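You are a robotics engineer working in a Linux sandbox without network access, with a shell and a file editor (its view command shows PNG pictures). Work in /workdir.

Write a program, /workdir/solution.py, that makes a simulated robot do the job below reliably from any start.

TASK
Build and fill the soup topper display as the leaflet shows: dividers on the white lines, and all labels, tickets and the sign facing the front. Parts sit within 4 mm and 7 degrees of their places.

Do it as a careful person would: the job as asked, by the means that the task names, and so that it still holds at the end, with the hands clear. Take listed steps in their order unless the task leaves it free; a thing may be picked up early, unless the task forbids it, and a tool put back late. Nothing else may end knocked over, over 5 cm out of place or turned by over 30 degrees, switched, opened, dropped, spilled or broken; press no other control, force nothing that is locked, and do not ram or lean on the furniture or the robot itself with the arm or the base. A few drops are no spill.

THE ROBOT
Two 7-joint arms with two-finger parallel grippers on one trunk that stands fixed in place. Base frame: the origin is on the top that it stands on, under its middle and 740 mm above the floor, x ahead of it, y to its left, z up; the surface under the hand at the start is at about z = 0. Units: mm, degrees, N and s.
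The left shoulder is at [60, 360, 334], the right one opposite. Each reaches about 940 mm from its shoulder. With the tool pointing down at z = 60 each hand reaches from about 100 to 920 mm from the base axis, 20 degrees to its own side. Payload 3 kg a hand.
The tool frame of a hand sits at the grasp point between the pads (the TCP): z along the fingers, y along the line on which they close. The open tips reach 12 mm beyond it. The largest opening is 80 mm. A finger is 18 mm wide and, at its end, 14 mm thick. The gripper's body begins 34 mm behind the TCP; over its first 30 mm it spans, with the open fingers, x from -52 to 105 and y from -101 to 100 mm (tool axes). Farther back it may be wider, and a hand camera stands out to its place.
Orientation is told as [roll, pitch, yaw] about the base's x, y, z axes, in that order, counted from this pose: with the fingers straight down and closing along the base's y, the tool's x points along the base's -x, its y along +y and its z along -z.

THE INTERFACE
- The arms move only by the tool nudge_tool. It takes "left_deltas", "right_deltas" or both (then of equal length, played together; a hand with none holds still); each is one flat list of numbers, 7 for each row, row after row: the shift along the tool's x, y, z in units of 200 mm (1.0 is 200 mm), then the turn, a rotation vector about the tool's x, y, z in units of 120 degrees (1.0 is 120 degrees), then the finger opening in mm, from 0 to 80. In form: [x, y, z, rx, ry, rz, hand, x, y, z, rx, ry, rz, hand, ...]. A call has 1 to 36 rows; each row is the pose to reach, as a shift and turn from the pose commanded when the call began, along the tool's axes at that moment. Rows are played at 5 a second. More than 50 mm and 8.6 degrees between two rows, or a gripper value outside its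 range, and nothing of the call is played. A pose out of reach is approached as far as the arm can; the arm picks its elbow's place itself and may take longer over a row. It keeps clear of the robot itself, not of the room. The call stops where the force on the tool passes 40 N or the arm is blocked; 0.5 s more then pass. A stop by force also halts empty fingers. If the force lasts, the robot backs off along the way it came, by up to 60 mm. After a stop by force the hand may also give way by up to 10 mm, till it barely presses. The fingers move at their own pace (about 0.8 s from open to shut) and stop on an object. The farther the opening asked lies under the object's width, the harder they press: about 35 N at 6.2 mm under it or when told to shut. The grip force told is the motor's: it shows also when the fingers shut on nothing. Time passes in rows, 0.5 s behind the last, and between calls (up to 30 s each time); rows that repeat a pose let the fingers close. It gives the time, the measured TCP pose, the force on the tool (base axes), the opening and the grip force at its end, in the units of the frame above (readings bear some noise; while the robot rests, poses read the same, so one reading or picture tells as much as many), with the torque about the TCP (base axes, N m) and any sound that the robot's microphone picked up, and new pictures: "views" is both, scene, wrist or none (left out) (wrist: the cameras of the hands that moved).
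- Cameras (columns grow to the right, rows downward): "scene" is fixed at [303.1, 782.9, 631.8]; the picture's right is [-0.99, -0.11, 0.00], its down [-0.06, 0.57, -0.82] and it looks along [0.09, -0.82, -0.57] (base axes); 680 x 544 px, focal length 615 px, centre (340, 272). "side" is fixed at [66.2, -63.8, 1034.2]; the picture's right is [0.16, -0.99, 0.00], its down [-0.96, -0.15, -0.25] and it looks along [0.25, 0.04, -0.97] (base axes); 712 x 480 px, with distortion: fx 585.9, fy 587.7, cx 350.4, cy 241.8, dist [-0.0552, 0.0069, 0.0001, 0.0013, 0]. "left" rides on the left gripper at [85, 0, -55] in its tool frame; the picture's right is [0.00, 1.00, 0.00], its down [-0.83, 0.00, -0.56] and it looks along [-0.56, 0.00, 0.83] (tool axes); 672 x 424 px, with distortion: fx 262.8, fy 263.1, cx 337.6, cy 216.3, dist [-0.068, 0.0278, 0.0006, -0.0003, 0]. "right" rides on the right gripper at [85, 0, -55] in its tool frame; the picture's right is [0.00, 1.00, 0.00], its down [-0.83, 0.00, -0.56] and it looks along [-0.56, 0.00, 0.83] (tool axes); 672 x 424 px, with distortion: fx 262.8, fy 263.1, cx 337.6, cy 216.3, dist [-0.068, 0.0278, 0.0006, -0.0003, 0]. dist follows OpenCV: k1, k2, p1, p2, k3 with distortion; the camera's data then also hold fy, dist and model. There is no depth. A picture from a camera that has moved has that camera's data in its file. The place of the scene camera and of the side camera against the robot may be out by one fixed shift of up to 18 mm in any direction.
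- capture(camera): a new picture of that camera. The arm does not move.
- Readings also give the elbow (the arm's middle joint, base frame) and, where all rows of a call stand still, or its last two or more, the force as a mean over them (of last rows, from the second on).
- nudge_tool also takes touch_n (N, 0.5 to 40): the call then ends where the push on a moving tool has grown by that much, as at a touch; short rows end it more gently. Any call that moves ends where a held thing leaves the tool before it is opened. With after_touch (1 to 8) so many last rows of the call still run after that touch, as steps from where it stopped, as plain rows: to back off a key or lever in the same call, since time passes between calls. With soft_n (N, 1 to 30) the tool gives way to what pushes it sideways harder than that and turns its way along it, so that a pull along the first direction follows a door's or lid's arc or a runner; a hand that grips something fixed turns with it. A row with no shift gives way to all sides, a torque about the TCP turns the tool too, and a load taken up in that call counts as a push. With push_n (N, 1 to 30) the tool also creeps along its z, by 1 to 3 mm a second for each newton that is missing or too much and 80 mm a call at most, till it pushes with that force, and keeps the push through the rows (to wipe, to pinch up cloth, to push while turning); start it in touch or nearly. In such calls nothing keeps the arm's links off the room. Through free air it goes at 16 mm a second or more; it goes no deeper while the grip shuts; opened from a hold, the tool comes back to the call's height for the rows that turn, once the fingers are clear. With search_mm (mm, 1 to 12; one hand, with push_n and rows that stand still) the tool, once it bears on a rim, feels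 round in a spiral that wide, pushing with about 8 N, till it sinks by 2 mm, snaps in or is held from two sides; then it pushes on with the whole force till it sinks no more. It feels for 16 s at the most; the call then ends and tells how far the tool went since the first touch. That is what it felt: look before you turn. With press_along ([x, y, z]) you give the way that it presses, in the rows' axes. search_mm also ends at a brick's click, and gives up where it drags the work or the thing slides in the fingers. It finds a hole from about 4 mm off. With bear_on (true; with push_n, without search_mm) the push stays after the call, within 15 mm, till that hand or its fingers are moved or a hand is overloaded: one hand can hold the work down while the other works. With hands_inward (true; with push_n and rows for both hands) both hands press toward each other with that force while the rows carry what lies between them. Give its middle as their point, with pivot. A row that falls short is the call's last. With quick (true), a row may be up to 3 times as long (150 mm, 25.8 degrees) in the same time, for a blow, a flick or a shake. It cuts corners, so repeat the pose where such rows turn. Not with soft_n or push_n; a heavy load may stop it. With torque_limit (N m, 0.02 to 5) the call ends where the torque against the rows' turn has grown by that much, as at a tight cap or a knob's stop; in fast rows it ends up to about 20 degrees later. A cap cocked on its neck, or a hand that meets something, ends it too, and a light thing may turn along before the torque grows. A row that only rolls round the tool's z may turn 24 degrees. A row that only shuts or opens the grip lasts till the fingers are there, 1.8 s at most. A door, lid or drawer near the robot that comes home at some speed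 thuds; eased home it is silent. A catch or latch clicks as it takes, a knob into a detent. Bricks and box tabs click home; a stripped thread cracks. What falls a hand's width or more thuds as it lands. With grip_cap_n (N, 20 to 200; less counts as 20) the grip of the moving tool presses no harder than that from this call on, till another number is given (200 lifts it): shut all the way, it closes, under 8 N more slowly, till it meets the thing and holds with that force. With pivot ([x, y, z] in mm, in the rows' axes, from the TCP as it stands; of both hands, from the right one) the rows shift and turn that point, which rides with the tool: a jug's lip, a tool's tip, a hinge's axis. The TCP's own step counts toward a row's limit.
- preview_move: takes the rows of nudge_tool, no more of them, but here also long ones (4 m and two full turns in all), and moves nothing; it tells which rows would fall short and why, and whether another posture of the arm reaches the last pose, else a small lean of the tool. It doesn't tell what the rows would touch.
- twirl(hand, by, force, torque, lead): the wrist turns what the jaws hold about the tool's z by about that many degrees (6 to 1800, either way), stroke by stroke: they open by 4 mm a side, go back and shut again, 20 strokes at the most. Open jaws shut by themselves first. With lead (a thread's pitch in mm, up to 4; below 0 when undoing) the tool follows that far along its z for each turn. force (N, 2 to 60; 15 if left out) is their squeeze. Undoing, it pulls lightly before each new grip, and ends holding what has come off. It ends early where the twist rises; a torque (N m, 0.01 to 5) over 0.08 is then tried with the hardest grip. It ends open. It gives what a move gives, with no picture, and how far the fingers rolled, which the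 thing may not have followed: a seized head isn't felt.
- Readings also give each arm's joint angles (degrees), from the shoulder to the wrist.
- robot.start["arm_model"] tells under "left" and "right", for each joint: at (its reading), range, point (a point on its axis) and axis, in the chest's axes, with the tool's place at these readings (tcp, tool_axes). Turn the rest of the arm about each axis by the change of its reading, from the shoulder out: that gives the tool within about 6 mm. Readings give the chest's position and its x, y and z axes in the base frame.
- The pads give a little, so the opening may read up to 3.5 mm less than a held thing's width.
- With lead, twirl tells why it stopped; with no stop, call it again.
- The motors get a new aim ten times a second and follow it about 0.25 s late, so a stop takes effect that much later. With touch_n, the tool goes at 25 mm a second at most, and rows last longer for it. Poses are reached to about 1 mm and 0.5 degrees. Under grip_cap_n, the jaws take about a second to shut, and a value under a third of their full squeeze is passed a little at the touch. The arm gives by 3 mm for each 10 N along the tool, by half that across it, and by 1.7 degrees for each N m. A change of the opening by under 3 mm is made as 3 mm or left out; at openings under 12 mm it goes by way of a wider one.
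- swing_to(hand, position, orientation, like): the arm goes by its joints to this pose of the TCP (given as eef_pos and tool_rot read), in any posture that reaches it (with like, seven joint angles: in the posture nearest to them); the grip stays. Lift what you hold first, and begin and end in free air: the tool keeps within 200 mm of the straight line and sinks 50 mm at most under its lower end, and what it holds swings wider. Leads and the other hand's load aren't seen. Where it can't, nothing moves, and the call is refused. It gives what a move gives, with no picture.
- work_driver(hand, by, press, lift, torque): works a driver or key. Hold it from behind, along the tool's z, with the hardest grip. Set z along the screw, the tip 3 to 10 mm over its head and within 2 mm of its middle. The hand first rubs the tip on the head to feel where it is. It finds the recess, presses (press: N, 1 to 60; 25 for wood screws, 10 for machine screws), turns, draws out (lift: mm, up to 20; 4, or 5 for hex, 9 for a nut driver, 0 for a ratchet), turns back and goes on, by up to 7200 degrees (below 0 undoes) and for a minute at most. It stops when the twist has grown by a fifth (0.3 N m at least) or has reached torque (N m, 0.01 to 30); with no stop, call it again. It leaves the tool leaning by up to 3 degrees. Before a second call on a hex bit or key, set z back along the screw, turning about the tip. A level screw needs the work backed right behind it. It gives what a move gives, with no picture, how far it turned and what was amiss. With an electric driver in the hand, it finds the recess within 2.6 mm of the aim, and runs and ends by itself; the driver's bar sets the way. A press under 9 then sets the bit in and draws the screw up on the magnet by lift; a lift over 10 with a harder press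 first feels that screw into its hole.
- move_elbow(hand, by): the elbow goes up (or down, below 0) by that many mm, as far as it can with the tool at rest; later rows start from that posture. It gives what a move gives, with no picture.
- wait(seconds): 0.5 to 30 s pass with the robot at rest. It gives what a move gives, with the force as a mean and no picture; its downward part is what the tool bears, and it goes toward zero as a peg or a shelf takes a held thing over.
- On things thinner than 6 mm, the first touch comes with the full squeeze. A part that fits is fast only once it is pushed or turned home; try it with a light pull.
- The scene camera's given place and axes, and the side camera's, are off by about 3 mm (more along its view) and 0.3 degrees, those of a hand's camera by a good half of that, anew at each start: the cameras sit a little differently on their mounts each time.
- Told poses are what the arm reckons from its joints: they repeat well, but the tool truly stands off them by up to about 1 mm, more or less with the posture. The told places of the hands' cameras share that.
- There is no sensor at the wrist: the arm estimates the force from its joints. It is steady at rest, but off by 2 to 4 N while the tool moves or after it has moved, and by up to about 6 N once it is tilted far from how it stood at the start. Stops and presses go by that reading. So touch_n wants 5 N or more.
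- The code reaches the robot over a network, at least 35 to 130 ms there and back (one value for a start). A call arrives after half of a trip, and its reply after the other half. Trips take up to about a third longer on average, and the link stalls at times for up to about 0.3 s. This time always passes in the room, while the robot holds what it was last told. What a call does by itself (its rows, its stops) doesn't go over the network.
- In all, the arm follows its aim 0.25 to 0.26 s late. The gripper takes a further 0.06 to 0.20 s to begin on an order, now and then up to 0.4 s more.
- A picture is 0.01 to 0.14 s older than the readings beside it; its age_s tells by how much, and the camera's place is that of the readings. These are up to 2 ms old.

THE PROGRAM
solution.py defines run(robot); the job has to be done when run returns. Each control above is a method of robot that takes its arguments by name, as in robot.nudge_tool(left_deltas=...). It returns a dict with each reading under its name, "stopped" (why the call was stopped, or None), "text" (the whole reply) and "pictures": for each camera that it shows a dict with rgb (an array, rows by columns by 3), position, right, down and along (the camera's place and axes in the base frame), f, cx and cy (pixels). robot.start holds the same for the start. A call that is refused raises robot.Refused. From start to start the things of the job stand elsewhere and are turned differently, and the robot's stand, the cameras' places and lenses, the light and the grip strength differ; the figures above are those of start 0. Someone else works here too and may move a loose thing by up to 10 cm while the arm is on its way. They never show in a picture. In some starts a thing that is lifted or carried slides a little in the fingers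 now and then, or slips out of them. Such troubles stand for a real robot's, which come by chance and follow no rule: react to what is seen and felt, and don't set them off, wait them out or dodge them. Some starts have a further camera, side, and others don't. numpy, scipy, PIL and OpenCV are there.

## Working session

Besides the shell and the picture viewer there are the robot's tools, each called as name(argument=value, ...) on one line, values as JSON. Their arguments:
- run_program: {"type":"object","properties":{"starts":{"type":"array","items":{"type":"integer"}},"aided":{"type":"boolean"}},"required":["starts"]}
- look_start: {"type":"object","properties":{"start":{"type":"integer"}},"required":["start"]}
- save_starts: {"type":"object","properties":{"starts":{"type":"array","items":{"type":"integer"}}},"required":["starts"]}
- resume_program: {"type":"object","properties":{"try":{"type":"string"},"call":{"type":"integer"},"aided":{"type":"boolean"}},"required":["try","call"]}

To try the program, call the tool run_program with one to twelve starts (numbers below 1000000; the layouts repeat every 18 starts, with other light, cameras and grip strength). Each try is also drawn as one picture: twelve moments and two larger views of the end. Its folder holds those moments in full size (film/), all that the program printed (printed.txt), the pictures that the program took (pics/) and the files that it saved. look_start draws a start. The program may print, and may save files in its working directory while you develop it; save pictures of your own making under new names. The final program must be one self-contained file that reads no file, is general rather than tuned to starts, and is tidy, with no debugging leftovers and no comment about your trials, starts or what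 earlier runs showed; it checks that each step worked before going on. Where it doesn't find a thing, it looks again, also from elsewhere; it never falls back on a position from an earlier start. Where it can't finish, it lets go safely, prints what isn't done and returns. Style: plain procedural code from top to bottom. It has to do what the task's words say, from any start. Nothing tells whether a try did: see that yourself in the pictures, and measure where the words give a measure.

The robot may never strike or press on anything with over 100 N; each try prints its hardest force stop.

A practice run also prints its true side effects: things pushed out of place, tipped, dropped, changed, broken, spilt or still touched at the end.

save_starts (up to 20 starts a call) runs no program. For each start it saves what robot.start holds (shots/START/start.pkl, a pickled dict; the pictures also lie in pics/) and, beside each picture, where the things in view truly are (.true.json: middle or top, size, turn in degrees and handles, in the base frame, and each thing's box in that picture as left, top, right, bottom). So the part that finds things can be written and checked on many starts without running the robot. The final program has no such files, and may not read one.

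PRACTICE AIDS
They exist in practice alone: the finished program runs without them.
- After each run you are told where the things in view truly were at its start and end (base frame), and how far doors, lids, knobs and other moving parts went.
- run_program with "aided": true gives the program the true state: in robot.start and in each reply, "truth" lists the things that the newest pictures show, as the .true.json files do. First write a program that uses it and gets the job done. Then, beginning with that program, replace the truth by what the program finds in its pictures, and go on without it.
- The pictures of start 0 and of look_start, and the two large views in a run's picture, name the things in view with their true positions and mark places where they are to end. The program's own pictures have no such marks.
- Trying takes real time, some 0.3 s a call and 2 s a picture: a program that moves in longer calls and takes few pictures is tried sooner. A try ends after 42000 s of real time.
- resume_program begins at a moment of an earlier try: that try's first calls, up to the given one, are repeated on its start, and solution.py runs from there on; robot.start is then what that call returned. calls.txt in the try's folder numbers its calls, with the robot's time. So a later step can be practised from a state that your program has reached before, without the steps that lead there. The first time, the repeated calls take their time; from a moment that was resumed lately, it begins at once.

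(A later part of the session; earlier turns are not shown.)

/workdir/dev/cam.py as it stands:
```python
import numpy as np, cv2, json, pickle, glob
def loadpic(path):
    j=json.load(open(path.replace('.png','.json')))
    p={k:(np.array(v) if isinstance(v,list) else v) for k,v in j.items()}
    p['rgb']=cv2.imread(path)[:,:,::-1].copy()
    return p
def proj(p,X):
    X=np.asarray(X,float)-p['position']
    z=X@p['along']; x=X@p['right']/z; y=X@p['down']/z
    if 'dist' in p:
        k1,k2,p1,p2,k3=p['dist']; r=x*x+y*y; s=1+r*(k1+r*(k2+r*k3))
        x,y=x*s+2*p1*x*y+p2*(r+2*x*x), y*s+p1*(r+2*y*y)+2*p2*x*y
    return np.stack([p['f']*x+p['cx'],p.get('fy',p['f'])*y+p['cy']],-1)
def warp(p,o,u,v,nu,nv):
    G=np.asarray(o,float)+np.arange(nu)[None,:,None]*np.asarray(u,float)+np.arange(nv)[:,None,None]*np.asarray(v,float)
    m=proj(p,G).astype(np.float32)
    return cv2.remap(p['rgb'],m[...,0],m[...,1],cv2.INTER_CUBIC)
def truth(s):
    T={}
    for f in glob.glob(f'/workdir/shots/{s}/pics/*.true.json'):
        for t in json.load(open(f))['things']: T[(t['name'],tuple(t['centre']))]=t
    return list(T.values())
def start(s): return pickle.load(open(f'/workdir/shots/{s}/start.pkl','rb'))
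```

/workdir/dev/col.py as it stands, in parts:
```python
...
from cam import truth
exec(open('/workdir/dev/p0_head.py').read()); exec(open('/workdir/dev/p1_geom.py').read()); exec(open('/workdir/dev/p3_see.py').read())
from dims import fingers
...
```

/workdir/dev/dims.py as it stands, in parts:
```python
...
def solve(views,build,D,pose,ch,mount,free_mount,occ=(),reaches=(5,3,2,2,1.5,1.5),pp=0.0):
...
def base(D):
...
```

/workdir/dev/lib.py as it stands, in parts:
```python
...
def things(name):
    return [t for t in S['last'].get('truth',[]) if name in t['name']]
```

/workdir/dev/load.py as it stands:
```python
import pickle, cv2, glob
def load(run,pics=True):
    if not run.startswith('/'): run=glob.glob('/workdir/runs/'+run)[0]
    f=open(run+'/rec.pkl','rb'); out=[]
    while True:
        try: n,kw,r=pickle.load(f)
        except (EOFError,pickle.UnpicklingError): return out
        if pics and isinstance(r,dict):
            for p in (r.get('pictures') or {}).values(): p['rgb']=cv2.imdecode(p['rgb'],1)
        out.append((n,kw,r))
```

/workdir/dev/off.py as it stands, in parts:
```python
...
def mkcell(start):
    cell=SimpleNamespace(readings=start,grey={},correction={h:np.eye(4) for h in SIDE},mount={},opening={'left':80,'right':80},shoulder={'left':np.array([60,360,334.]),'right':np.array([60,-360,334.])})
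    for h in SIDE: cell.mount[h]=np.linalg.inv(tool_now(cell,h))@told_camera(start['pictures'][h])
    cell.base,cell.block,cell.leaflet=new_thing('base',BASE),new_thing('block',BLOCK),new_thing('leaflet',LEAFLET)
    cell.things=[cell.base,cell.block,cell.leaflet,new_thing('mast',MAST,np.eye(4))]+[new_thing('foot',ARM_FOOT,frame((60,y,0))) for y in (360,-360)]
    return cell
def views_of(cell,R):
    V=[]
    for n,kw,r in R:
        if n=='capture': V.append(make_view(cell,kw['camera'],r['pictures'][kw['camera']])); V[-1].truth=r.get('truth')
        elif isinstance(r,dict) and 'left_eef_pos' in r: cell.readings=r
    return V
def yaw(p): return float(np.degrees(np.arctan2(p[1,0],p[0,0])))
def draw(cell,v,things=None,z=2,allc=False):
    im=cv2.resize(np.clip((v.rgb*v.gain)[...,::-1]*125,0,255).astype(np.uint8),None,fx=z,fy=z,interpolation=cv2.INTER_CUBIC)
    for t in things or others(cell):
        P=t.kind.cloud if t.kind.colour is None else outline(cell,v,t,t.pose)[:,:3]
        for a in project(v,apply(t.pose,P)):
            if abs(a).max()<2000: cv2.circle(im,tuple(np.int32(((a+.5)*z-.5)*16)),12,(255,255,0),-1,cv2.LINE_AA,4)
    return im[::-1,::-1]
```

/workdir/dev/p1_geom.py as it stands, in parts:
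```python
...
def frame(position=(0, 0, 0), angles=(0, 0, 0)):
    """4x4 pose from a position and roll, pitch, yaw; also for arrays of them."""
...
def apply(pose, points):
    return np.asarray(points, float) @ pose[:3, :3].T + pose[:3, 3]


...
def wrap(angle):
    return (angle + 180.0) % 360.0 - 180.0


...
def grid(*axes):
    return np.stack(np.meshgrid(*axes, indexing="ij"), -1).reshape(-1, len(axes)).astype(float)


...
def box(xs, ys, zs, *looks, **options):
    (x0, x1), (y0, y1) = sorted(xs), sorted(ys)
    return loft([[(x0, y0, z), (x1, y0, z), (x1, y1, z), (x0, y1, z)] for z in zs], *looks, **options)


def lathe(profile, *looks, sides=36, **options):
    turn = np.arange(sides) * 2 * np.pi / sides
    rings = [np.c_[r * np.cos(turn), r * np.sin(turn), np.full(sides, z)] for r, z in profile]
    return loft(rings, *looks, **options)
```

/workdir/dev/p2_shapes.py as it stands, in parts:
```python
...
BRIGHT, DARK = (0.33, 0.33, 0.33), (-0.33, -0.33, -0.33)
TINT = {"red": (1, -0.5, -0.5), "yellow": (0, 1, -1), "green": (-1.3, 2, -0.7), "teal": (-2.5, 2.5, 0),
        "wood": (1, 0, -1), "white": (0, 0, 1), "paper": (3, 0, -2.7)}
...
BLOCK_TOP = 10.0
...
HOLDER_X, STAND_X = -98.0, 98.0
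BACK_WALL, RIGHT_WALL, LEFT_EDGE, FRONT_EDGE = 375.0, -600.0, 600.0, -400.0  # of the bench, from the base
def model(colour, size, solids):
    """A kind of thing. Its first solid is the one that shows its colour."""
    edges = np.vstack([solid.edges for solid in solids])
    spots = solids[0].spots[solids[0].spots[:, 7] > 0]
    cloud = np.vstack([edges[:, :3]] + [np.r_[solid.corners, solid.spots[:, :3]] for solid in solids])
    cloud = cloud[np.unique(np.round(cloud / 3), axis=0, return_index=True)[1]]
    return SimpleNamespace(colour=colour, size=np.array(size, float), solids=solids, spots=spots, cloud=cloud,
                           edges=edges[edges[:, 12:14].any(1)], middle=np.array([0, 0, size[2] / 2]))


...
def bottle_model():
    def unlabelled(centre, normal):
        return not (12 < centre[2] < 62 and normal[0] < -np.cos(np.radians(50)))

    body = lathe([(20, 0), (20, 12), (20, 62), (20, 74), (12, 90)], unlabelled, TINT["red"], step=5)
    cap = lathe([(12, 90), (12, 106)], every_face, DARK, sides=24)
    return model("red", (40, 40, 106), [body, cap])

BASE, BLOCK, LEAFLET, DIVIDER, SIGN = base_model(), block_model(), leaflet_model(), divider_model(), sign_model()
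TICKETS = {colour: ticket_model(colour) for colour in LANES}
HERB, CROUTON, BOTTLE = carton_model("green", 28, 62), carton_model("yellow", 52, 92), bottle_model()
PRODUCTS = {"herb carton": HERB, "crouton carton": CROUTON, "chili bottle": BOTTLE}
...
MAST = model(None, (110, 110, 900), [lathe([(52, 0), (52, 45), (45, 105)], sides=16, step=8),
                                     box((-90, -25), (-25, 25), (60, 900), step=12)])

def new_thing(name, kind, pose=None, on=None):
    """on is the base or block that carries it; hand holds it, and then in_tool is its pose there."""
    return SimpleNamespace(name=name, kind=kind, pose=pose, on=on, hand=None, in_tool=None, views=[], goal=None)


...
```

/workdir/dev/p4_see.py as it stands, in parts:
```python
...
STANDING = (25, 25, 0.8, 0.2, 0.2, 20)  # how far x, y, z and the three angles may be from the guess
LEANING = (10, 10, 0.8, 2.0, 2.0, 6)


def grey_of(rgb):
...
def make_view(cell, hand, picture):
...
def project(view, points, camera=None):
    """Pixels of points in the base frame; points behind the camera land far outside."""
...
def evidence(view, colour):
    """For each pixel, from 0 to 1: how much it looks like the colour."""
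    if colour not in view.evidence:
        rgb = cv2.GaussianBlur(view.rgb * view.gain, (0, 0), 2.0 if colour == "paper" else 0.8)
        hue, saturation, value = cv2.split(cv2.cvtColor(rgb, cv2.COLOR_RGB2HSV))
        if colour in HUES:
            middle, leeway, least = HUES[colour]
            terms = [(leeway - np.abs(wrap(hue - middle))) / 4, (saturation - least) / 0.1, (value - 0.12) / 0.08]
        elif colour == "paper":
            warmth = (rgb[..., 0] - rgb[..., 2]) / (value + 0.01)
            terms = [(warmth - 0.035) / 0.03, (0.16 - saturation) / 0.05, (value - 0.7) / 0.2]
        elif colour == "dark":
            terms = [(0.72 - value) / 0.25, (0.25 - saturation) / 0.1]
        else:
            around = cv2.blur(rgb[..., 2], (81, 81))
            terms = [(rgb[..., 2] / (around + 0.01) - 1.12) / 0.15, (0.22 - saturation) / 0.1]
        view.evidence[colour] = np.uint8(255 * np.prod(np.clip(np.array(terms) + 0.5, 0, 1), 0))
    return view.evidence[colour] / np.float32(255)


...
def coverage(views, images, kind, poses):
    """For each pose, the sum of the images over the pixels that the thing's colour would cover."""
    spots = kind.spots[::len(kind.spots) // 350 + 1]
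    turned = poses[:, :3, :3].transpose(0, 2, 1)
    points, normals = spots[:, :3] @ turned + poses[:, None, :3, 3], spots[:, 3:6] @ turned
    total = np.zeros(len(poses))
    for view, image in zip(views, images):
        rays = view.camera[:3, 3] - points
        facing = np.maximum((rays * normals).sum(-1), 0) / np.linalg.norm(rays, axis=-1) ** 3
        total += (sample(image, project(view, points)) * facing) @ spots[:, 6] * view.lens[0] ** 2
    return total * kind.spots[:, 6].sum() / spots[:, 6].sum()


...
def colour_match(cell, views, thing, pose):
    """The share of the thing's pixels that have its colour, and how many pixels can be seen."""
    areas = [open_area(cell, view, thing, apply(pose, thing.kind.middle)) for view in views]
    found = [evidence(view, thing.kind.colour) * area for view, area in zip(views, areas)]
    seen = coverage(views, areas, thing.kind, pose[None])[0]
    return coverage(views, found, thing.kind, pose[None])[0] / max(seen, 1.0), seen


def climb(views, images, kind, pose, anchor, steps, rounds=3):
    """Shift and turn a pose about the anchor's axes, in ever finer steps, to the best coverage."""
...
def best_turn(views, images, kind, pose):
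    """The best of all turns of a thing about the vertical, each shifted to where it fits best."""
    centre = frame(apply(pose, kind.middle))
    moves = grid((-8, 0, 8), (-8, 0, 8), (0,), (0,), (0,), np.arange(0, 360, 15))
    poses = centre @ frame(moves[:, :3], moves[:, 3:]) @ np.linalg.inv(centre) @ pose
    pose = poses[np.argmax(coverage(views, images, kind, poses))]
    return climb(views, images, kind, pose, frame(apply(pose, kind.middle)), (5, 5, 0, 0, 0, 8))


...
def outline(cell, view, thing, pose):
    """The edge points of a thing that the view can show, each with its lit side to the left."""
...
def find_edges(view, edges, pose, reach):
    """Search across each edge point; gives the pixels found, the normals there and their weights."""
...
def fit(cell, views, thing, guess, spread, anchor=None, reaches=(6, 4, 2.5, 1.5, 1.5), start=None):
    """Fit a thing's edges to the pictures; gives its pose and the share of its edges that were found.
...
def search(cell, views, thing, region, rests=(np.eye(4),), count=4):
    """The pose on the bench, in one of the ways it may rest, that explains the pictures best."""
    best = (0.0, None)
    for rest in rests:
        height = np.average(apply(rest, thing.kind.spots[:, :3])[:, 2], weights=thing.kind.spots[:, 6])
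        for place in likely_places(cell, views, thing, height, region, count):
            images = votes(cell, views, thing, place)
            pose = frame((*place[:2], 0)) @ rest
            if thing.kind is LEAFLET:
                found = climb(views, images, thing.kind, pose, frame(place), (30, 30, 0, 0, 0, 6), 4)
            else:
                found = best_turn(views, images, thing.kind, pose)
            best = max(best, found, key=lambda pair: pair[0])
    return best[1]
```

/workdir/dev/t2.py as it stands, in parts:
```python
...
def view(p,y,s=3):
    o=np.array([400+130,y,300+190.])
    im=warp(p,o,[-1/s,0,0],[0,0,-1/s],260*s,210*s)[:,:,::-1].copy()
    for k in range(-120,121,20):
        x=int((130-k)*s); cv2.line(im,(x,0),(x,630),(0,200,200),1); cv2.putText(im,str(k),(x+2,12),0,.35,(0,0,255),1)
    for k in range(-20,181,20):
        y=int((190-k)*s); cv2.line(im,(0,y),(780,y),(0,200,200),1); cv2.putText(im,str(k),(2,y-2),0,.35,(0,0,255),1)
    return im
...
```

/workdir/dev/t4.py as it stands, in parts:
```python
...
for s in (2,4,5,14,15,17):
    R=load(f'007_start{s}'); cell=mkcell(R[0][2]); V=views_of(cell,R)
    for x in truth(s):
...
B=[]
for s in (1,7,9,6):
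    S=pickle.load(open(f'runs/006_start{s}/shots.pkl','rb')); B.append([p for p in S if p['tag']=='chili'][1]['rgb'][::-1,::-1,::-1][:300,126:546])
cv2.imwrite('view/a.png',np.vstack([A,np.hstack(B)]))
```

View /workdir/view/a.png

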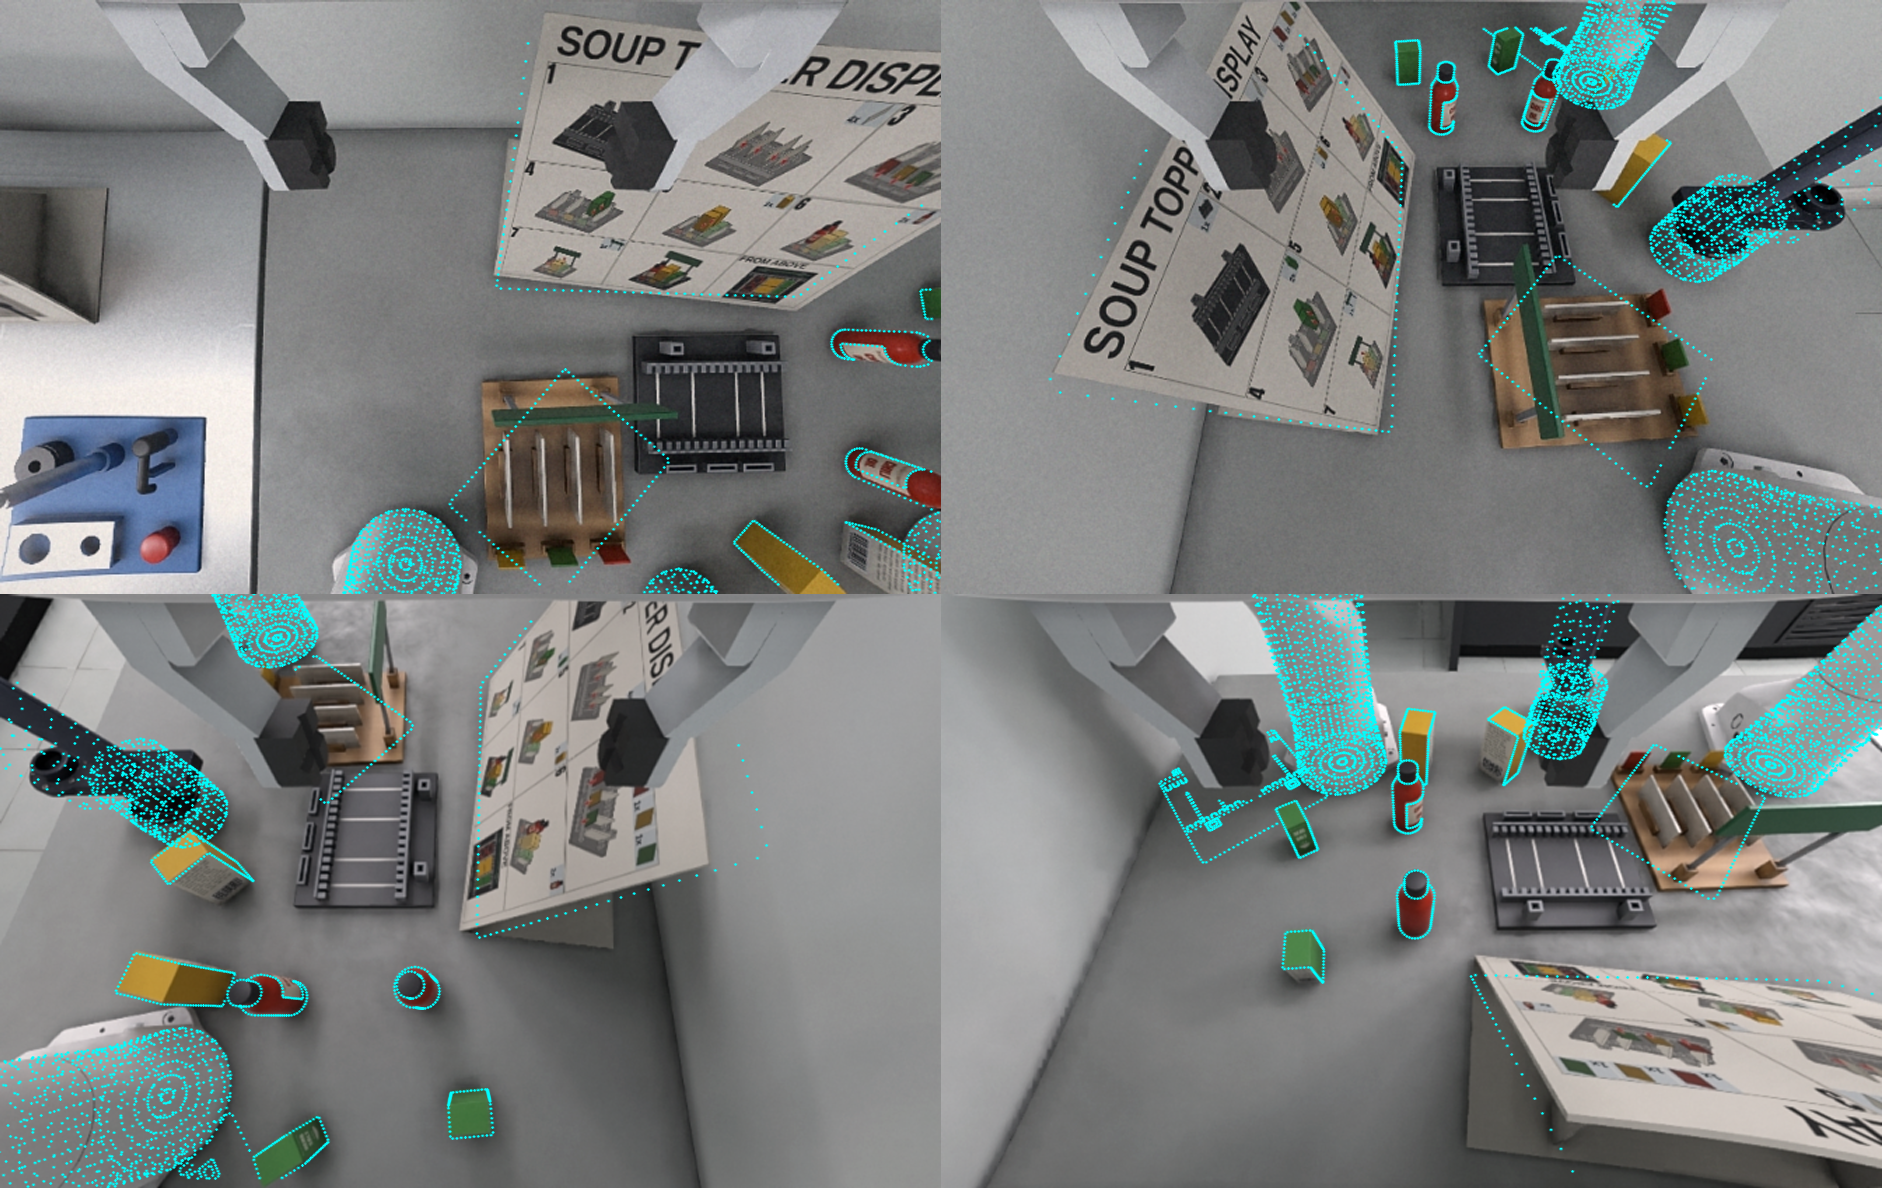

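```bash
cd /workdir && rm -f view/a.png && sed -i "s/=='chili'\]\[1\]/=='chili'][-1]/; s/for s in (1,7,9,6):/for s in (1,7,9,12):/" dev/t4.py && python3 dev/t4.py || (sed -i "s/for s in (1,7,9,12):/for s in (1,7,1,7):/" dev/t4.py && python3 dev/t4.py)
```

```text
(no output)
```

View /workdir/view/a.png

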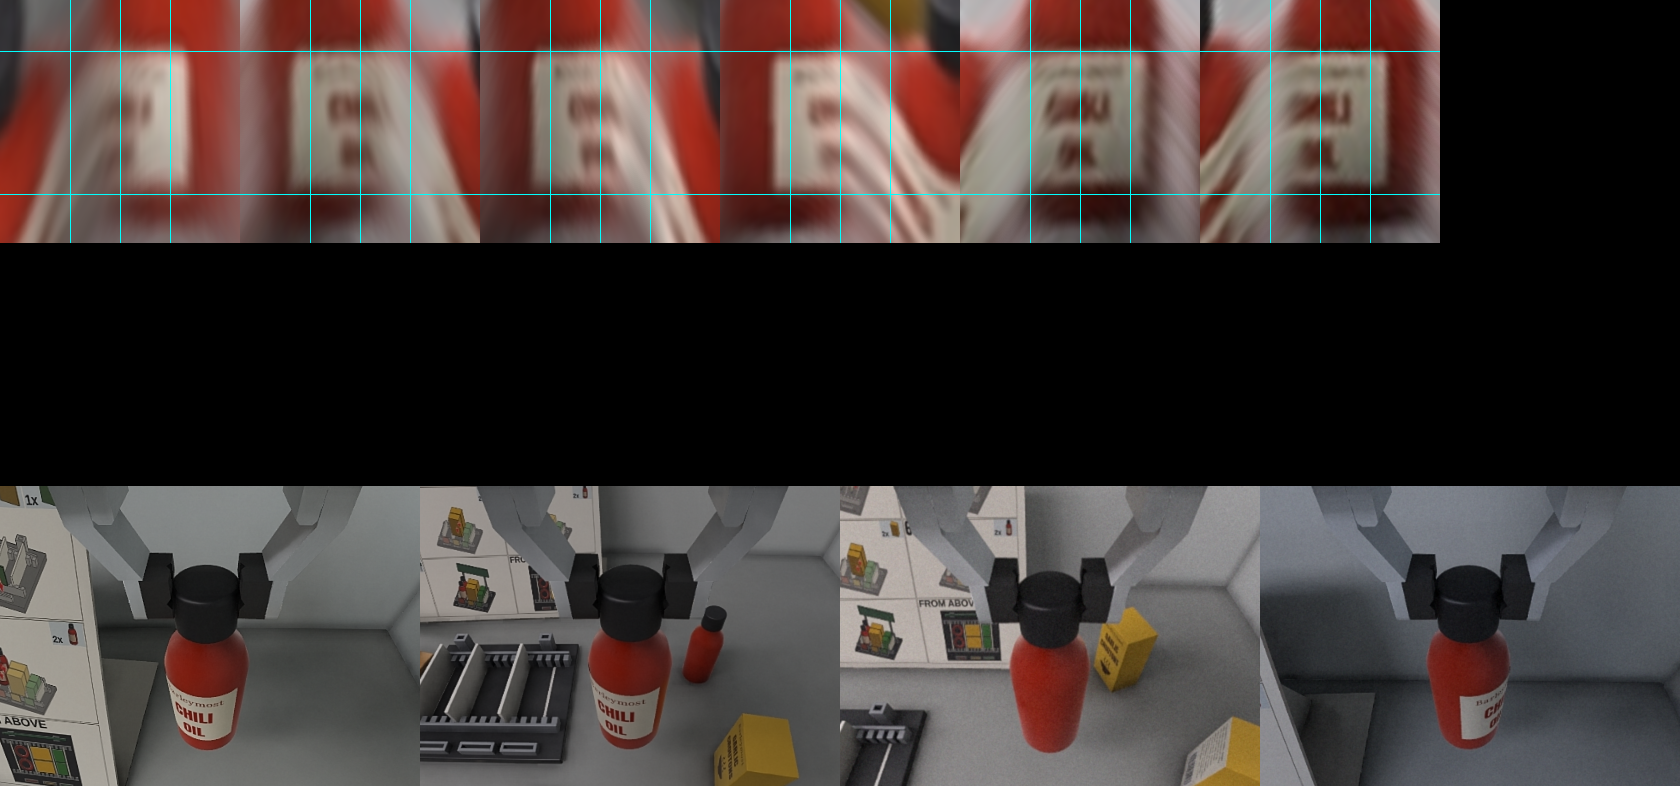

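```bash
cd /workdir && rm -f view/a.png && cat > dev/t5.py <<'E'
exec(open('/workdir/dev/off.py').read())
import pickle
from cam import start
def mk(D):
    def un(c,n): return not (D['l0']<c[2]<D['l1'] and n[0]<-np.cos(np.radians(67.5)))
    body=lathe([(D['r0'],0),(20,3),(20,D['l0']),(20,D['l1']),(20,D['z1']),(D['r2'],82),(D['r3'],D['c0'])],un,TINT['red'],step=5,sides=32)
    return model('red',(40,40,106),[body,lathe([(D['cr'],D['c0']),(D['cr'],106)],every_face,DARK,sides=24)])
data=[]
for s in (1,3,6,7,9,12):
    S=pickle.load(open(f'runs/006_start{s}/shots.pkl','rb')); cell=mkcell(start(s))
    for p in S:
        if p['tag']!='chili': continue
        cell.readings={p['hand']+'_grip_width':p['grip']}; v=make_view(cell,p['hand'],p)
        b=min([t for t in p['truth'] if 'chili' in t['name']],key=lambda t:np.linalg.norm(np.array(t['centre'])-p['tcp']))
        data.append([cell,v,frame(np.array(b['centre'])-(0,0,53),(0,0,b['yaw']+90))])
D=dict(r0=18,l0=14,l1=62,z1=74,r2=17,r3=11,c0=91,cr=12)
for it in range(5):
    K=mk(D); t=new_thing('b',K); A=[];r=[]
    keys=list(D); Bs=[(mk({**D,k:D[k]+1e-5}).edges[:,:3]-K.edges[:,:3])/1e-5 for k in keys]
    K.edges=np.c_[K.edges,np.arange(len(K.edges))]; sup=[]
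    for d in data:
        cell,v,P=d; Q,su=fit(cell,[v],t,P,(3,3,3,1.5,1.5,10)); sup.append(round(su,2)); d.append(Q)
        E=outline(cell,v,t,Q); i=E[:,-1].astype(int); px,n,w=find_edges(v,E,Q,3)
        f=lambda X,Q=Q:((project(v,apply(Q,X))-px)*n).sum(1)
        e=f(E[:,:3]); w=np.sqrt(w/(1+(e/1.)**2))
        J=np.array([(f(E[:,:3]+.01*B[i])-e)/.01 for B in Bs]).T*w[:,None]
        Jp=np.array([(f(E[:,:3],Q@frame(u[:3],u[3:]))-e)/.01 for u in np.eye(6)*.01]).T*w[:,None]
        Pn=np.eye(len(e))-Jp@np.linalg.solve(Jp.T@Jp+np.eye(6)*.05,Jp.T); A.append(Pn@J); r.append(Pn@(e*w))
    x=-np.linalg.lstsq(np.vstack(A),np.concatenate(r),rcond=None)[0]
    D={k:D[k]+x[j] for j,k in enumerate(keys)}; D['r0']=min(D['r0'],19.9)
print({k:round(float(v),2) for k,v in D.items()},sup,[round(wrap(yaw(d[-1])-yaw(d[2]))) for d in data])
ims=[]
for d in [d for d in data if np.linalg.norm(d[1].tool[:3,3]-d[2][:3,3])<115][:4]:
    t.pose=d[-1]; ims.append(draw(d[0],d[1],[t],z=2.5)[150:720,660:1060])
cv2.imwrite('view/a.png',np.hstack(ims))
E
python3 dev/t5.py
```

```text
Traceback (most recent call last):
  File "/workdir/dev/t5.py", line 22, in <module>
    cell,v,P=d; Q,su=fit(cell,[v],t,P,(3,3,3,1.5,1.5,10)); sup.append(round(su,2)); d.append(Q)
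    ^^^^^^^^
ValueError: too many values to unpack (expected 3)
```

View /workdir/view/a.png

```text
The path /workdir/view/a.png does not exist. Please provide a valid path.
```

```bash
cd /workdir && sed -i "s/cell,v,P=d;/cell,v,P=d[:3];/" dev/t5.py && python3 dev/t5.py
```

```text
bash:  2375 Killed                     python3 dev/t5.py
```

View /workdir/view/a.png

```text
The path /workdir/view/a.png does not exist. Please provide a valid path.
```

```bash
cd /workdir && sed -i "s/x=-np.linalg.lstsq(np.vstack(A),np.concatenate(r),rcond=None)\[0\]/A=np.vstack(A); x=np.clip(-np.linalg.solve(A.T@A+3*np.eye(len(keys)),A.T@np.concatenate(r)),-1.5,1.5)/" dev/t5.py && (ulimit -v 2500000; timeout 300 python3 dev/t5.py)
```

```text
{'r0': 18.0, 'l0': 17.38, 'l1': 63.3, 'z1': 73.78, 'r2': 17.05, 'r3': 11.07, 'c0': 88.58, 'cr': 12.37} [np.float64(0.78), np.float64(0.76), np.float64(0.74), np.float64(0.76), np.float64(0.29), np.float64(0.79), np.float64(0.75), np.float64(0.37), np.float64(0.69), np.float64(0.67)] [-4, 0, -1, 0, 3, 3, 0, -7, -2, 2]
```

View /workdir/view/a.png

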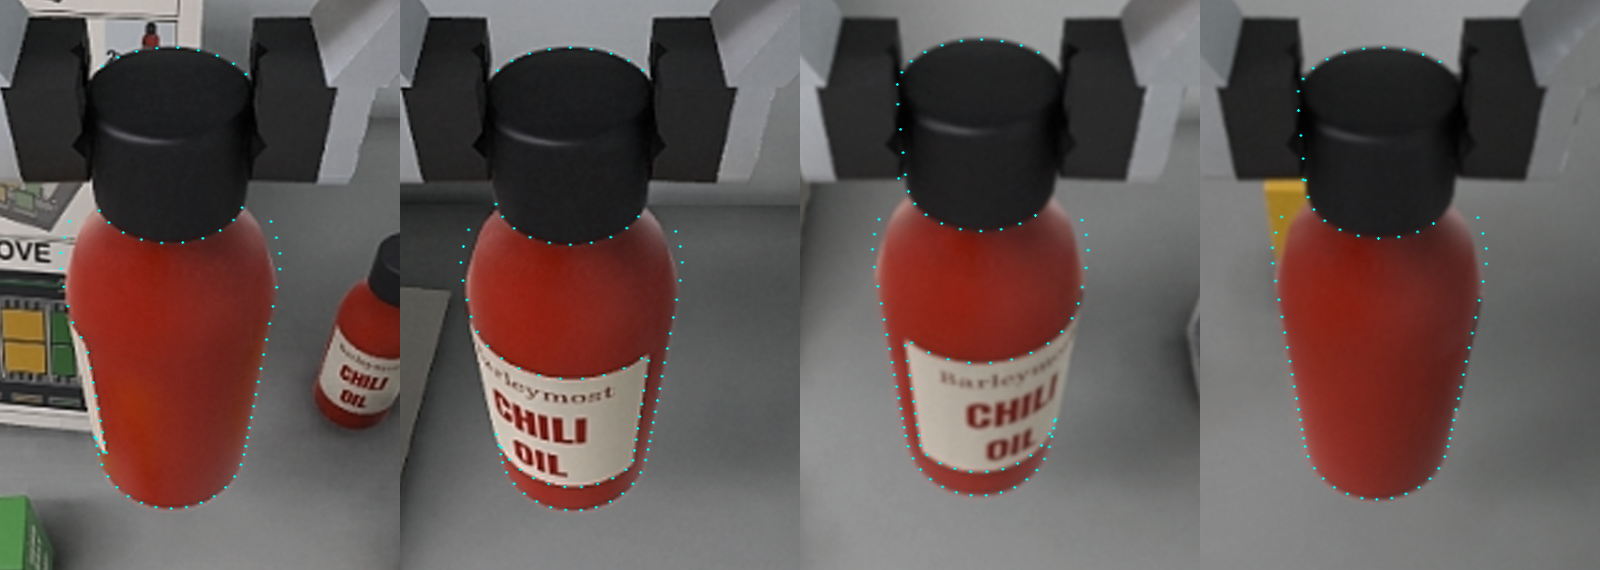

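```bash
cd /workdir && rm -f view/a.png && python3 - <<'E'
import re
p='dev/p2_shapes.py'; s=open(p).read()
s=s.replace('''        return not (12 < centre[2] < 62 and normal[0] < -np.cos(np.radians(50)))

    body = lathe([(20, 0), (20, 12), (20, 62), (20, 74), (12, 90)], unlabelled, TINT["red"], step=5)
    cap = lathe([(12, 90), (12, 106)], every_face, DARK, sides=24)
''','''        return not (16 < centre[2] < 63 and normal[0] < -np.cos(np.radians(67.5)))

    profile = [(18, 0), (20, 3), (20, 16), (20, 63), (20, 70), (15.3, 82), (11, 89)]
    body = lathe(profile, unlabelled, TINT["red"], sides=32, step=5)
    cap = lathe([(12.3, 89), (12.3, 106)], every_face, DARK, sides=24)
''')
s=s.replace('''    spots = solids[0].spots[solids[0].spots[:, 7] > 0]
''','''    spots = np.random.default_rng(0).permutation(solids[0].spots[solids[0].spots[:, 7] > 0])
    spots[:, 6] *= spots[:, 6].sum() / spots[:600, 6].sum()
''')
s=s.replace("solids=solids, spots=spots, cloud=cloud,\n                           edges","solids=solids, spots=spots[:600],\n                           cloud=cloud, edges")
s=s.replace('''                                     box((-90, -25), (-25, 25), (60, 900), step=12)])''','''                                     box((-130, 45), (-36, 36), (50, 110), step=8),
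                                     box((-90, -25), (-25, 25), (110, 900), step=12)])''')
s=s.replace('''TICKETS = {colour''','''PLATE = model("dark", BASE.size, BASE.solids[:1])
TICKETS = {colour''')
open(p,'w').write(s)
p='dev/p1_geom.py'; s=open(p).read()
s=s.replace("def lathe(profile, *looks, sides=36,","def lathe(profile, *looks, sides,")
open(p,'w').write(s)
p='dev/p4_see.py'; s=open(p).read()
s=s.replace('''    spots = kind.spots[::len(kind.spots) // 350 + 1]
''','''    spots = kind.spots
''').replace("    return total * kind.spots[:, 6].sum() / spots[:, 6].sum()\n","    return total\n")
s=s.replace('''            terms = [(0.72 - value) / 0.25, (0.25 - saturation) / 0.1]
''','''            around = cv2.morphologyEx(value, cv2.MORPH_CLOSE, np.ones((45, 45)))
            terms = [(0.72 - value / (around + 0.01)) / 0.2, (0.85 - value) / 0.2, (0.25 - saturation) / 0.1]
''')
s=s.replace('''        view.evidence[colour] = np.uint8(255 * np.prod(np.clip(np.array(terms) + 0.5, 0, 1), 0))
''','''        found = np.uint8(255 * np.prod(np.clip(np.array(terms) + 0.5, 0, 1), 0))
        filled = cv2.getStructuringElement(cv2.MORPH_ELLIPSE, (FILL.get(colour, 1),) * 2)
        view.evidence[colour] = cv2.morphologyEx(found, cv2.MORPH_CLOSE, filled)
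''')
s=s.replace('''LEANING = (10, 10, 0.8, 2.0, 2.0, 6)
''','''LEANING = (10, 10, 0.8, 2.0, 2.0, 6)
FILL = {"wood": 15, "dark": 11, "paper": 31}  # pixels: print and small parts are closed over
''')
s=s.replace('''    centre = frame(apply(pose, kind.middle))
    moves = grid((-8, 0, 8), (-8, 0, 8), (0,), (0,), (0,), np.arange(0, 360, 15))
    poses = centre @ frame(moves[:, :3], moves[:, 3:]) @ np.linalg.inv(centre) @ pose
    pose = poses[np.argmax(coverage(views, images, kind, poses))]
    return climb(views, images, kind, pose, frame(apply(pose, kind.middle)), (5, 5, 0, 0, 0, 8))
''','''    for step in (max(8, kind.size.max() / 10), 3):
        centre = frame(apply(pose, kind.middle))
        moves = grid((0, -step, step), (0, -step, step), (0,), (0,), (0,), np.arange(0, 360, 15))
        poses = centre @ frame(moves[:, :3], moves[:, 3:]) @ np.linalg.inv(centre) @ pose
        pose = poses[np.argmax(coverage(views, images, kind, poses))]
        score, pose = climb(views, images, kind, pose, frame(apply(pose, kind.middle)), (step, step, 0, 0, 0, 8), 2)
    return score, pose
''')
s=s.replace('''            else:
                found = best_turn''','''            else:
                found = best_turn''')
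open(p,'w').write(s)
E
cat > dev/p5_find.py <<'E'
# ---------------------------------------------------------------- finding the things

def find_base(cell, views):
    plate = new_thing("plate", PLATE)
    rough = search(cell, views, plate, ((120, 700), (-400, 400)), count=3)
    if rough is None:
        return None
    fits = []
    for turn in (0, 90, 180, 270):
        pose = fit(cell, views, plate, rough @ frame(angles=(0, 0, turn)), STANDING, reaches=(12, 8, 5, 3))[0]
        fits.append(fit(cell, views, cell.base, pose, STANDING, reaches=(2.5, 2, 1.5)))
    pose, support = max(fits, key=lambda pair: pair[1])
    return pose if support > 0.3 else None


def bench(cell):
    """Least and most x and y of the bench that the base stands on."""
    x, y = cell.bench_middle
    return (max(x + FRONT_EDGE, 0), x + BACK_WALL), (y + RIGHT_WALL, y + LEFT_EDGE)


def find_block(cell, views):
    rough = search(cell, views, cell.block, bench(cell), count=2)
    if rough is None:
        return None
    pose, support = fit(cell, views, cell.block, rough, STANDING, reaches=(10, 6, 4, 2.5, 2))
    sign = new_thing("sign", SIGN)
    ways = [pose, pose @ frame(angles=(0, 0, 180))]
    pose = max(ways, key=lambda way: colour_match(cell, views, sign, way @ frame((STAND_X, 0, BLOCK_TOP)))[0])
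    return pose if support > 0.25 else None


def find_leaflet(cell, views):
    rough = search(cell, views, cell.leaflet, bench(cell), count=3)
    if rough is None or colour_match(cell, views, cell.leaflet, rough)[0] < 0.5:
        return None
    return fit(cell, views, cell.leaflet, rough, STANDING, reaches=(20, 14, 8, 4, 3))[0]
E
cat > dev/t3.py <<'E'
exec(open('/workdir/dev/off.py').read())
ims=[]
for s in (2,4,5,14,15,17):
    R=load(f'007_start{s}'); cell=mkcell(R[0][2]); V=views_of(cell,R); del V[3]; t0=time.process_time()
    T=truth(s); o=[]
    def rep(t,key,sup=0):
        c=[x for x in T if key in x['name']]
        if t.pose is None: o.append(key+' NONE'); return
        m=colour_match(cell,V,t,t.pose)[0]; sup=fit(cell,V,t,t.pose,STANDING,reaches=(1.5,))[1]
        if not c: o.append('%s ?%s %.0f m%.2f s%.2f'%(key,t.pose[:2,3].round(),yaw(t.pose),m,sup)); return
        x=min(c,key=lambda x:np.linalg.norm(np.array(x['centre'][:2])-t.pose[:2,3]))
        o.append('%s %.0f,%.0f,%.0f m%.2f s%.2f'%(key,*(t.pose[:2,3]-x['centre'][:2]),wrap(yaw(t.pose)-x['yaw']-90),m,sup))
    cell.base.pose=find_base(cell,V); rep(cell.base,'base'); cell.bench_middle=cell.base.pose[:2,3]
    cell.block.pose=find_block(cell,V); rep(cell.block,'block')
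    cell.leaflet.pose=find_leaflet(cell,V); rep(cell.leaflet,'leaflet')
    for n,k in PRODUCTS.items():
        for i in range(2):
            t=new_thing(n,k); cell.things.append(t); t.pose=search(cell,V,t,bench(cell),count=3); sup=0
            if t.pose is not None: t.pose,sup=fit(cell,V,t,t.pose,STANDING,reaches=(3,2,2))
            if k is BOTTLE: rep(t,n[:4],sup)
    print(s,' | '.join(o),'t%.1f'%(time.process_time()-t0))
    if s in (2,): ims=[np.hstack([cv2.resize(evidence(V[i],c),None,fx=.5,fy=.5)[::-1,::-1]*255 for c in ('dark','wood','paper','red')]) for i in (0,3,6)]
cv2.imwrite('/workdir/view/a.png',np.vstack(ims))
E
(ulimit -v 2500000; python3 dev/t3.py)
```

```text
2 base ?[368.   8.] 0 m0.92 s0.53 | block 1,-2,-0 m0.93 s0.29 | leaflet -1,0,0 m0.96 s0.43 | chil 0,0,16 m0.71 s0.44 | chil 1,-1,-2 m0.56 s0.33 t4.9
4 base -1,0,-0 m0.94 s0.41 | block ?[309. 244.] -4 m0.89 s0.28 | leaflet -2,-2,-0 m0.92 s0.38 | chil -2,2,-2 m0.76 s0.34 | chil -1,0,-1 m0.65 s0.33 t4.7
5 base -0,-0,-0 m0.92 s0.58 | block ?[325. 247.] 26 m0.91 s0.35 | leaflet -1,-2,1 m0.97 s0.38 | chil -1,0,1 m0.66 s0.43 | chil -1,0,-2 m0.64 s0.51 t4.5
14 base 1,-1,0 m0.95 s0.57 | block ?[278. 304.] -19 m0.89 s0.39 | leaflet -0,-1,-1 m0.95 s0.41 | chil 1,-1,7 m0.77 s0.32 | chil 0,-0,5 m0.67 s0.34 t4.6
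15 base 1,1,0 m0.89 s0.68 | block ?[187. 168.] 2 m0.85 s0.25 | leaflet -1,2,0 m0.97 s0.45 | chil 1,1,1 m0.74 s0.45 | chil -0,-0,-1 m0.67 s0.49 t4.4
17 base 1,1,-0 m0.97 s0.39 | block ?[312. 286.] -18 m0.88 s0.29 | leaflet 1,-1,-1 m0.94 s0.35 | chil -2,2,-3 m0.74 s0.26 | chil -1,3,-1 m0.63 s0.31 t4.4/workdir/dev/p2_shapes.py:26: RuntimeWarning: invalid value encountered in scalar divide
  spots[:, 6] *= spots[:, 6].sum() / spots[:600, 6].sum()
[ WARN:0@28.684] global loadsave.cpp:1063 imwrite_ Unsupported depth image for selected encoder is fallbacked to CV_8U.
```

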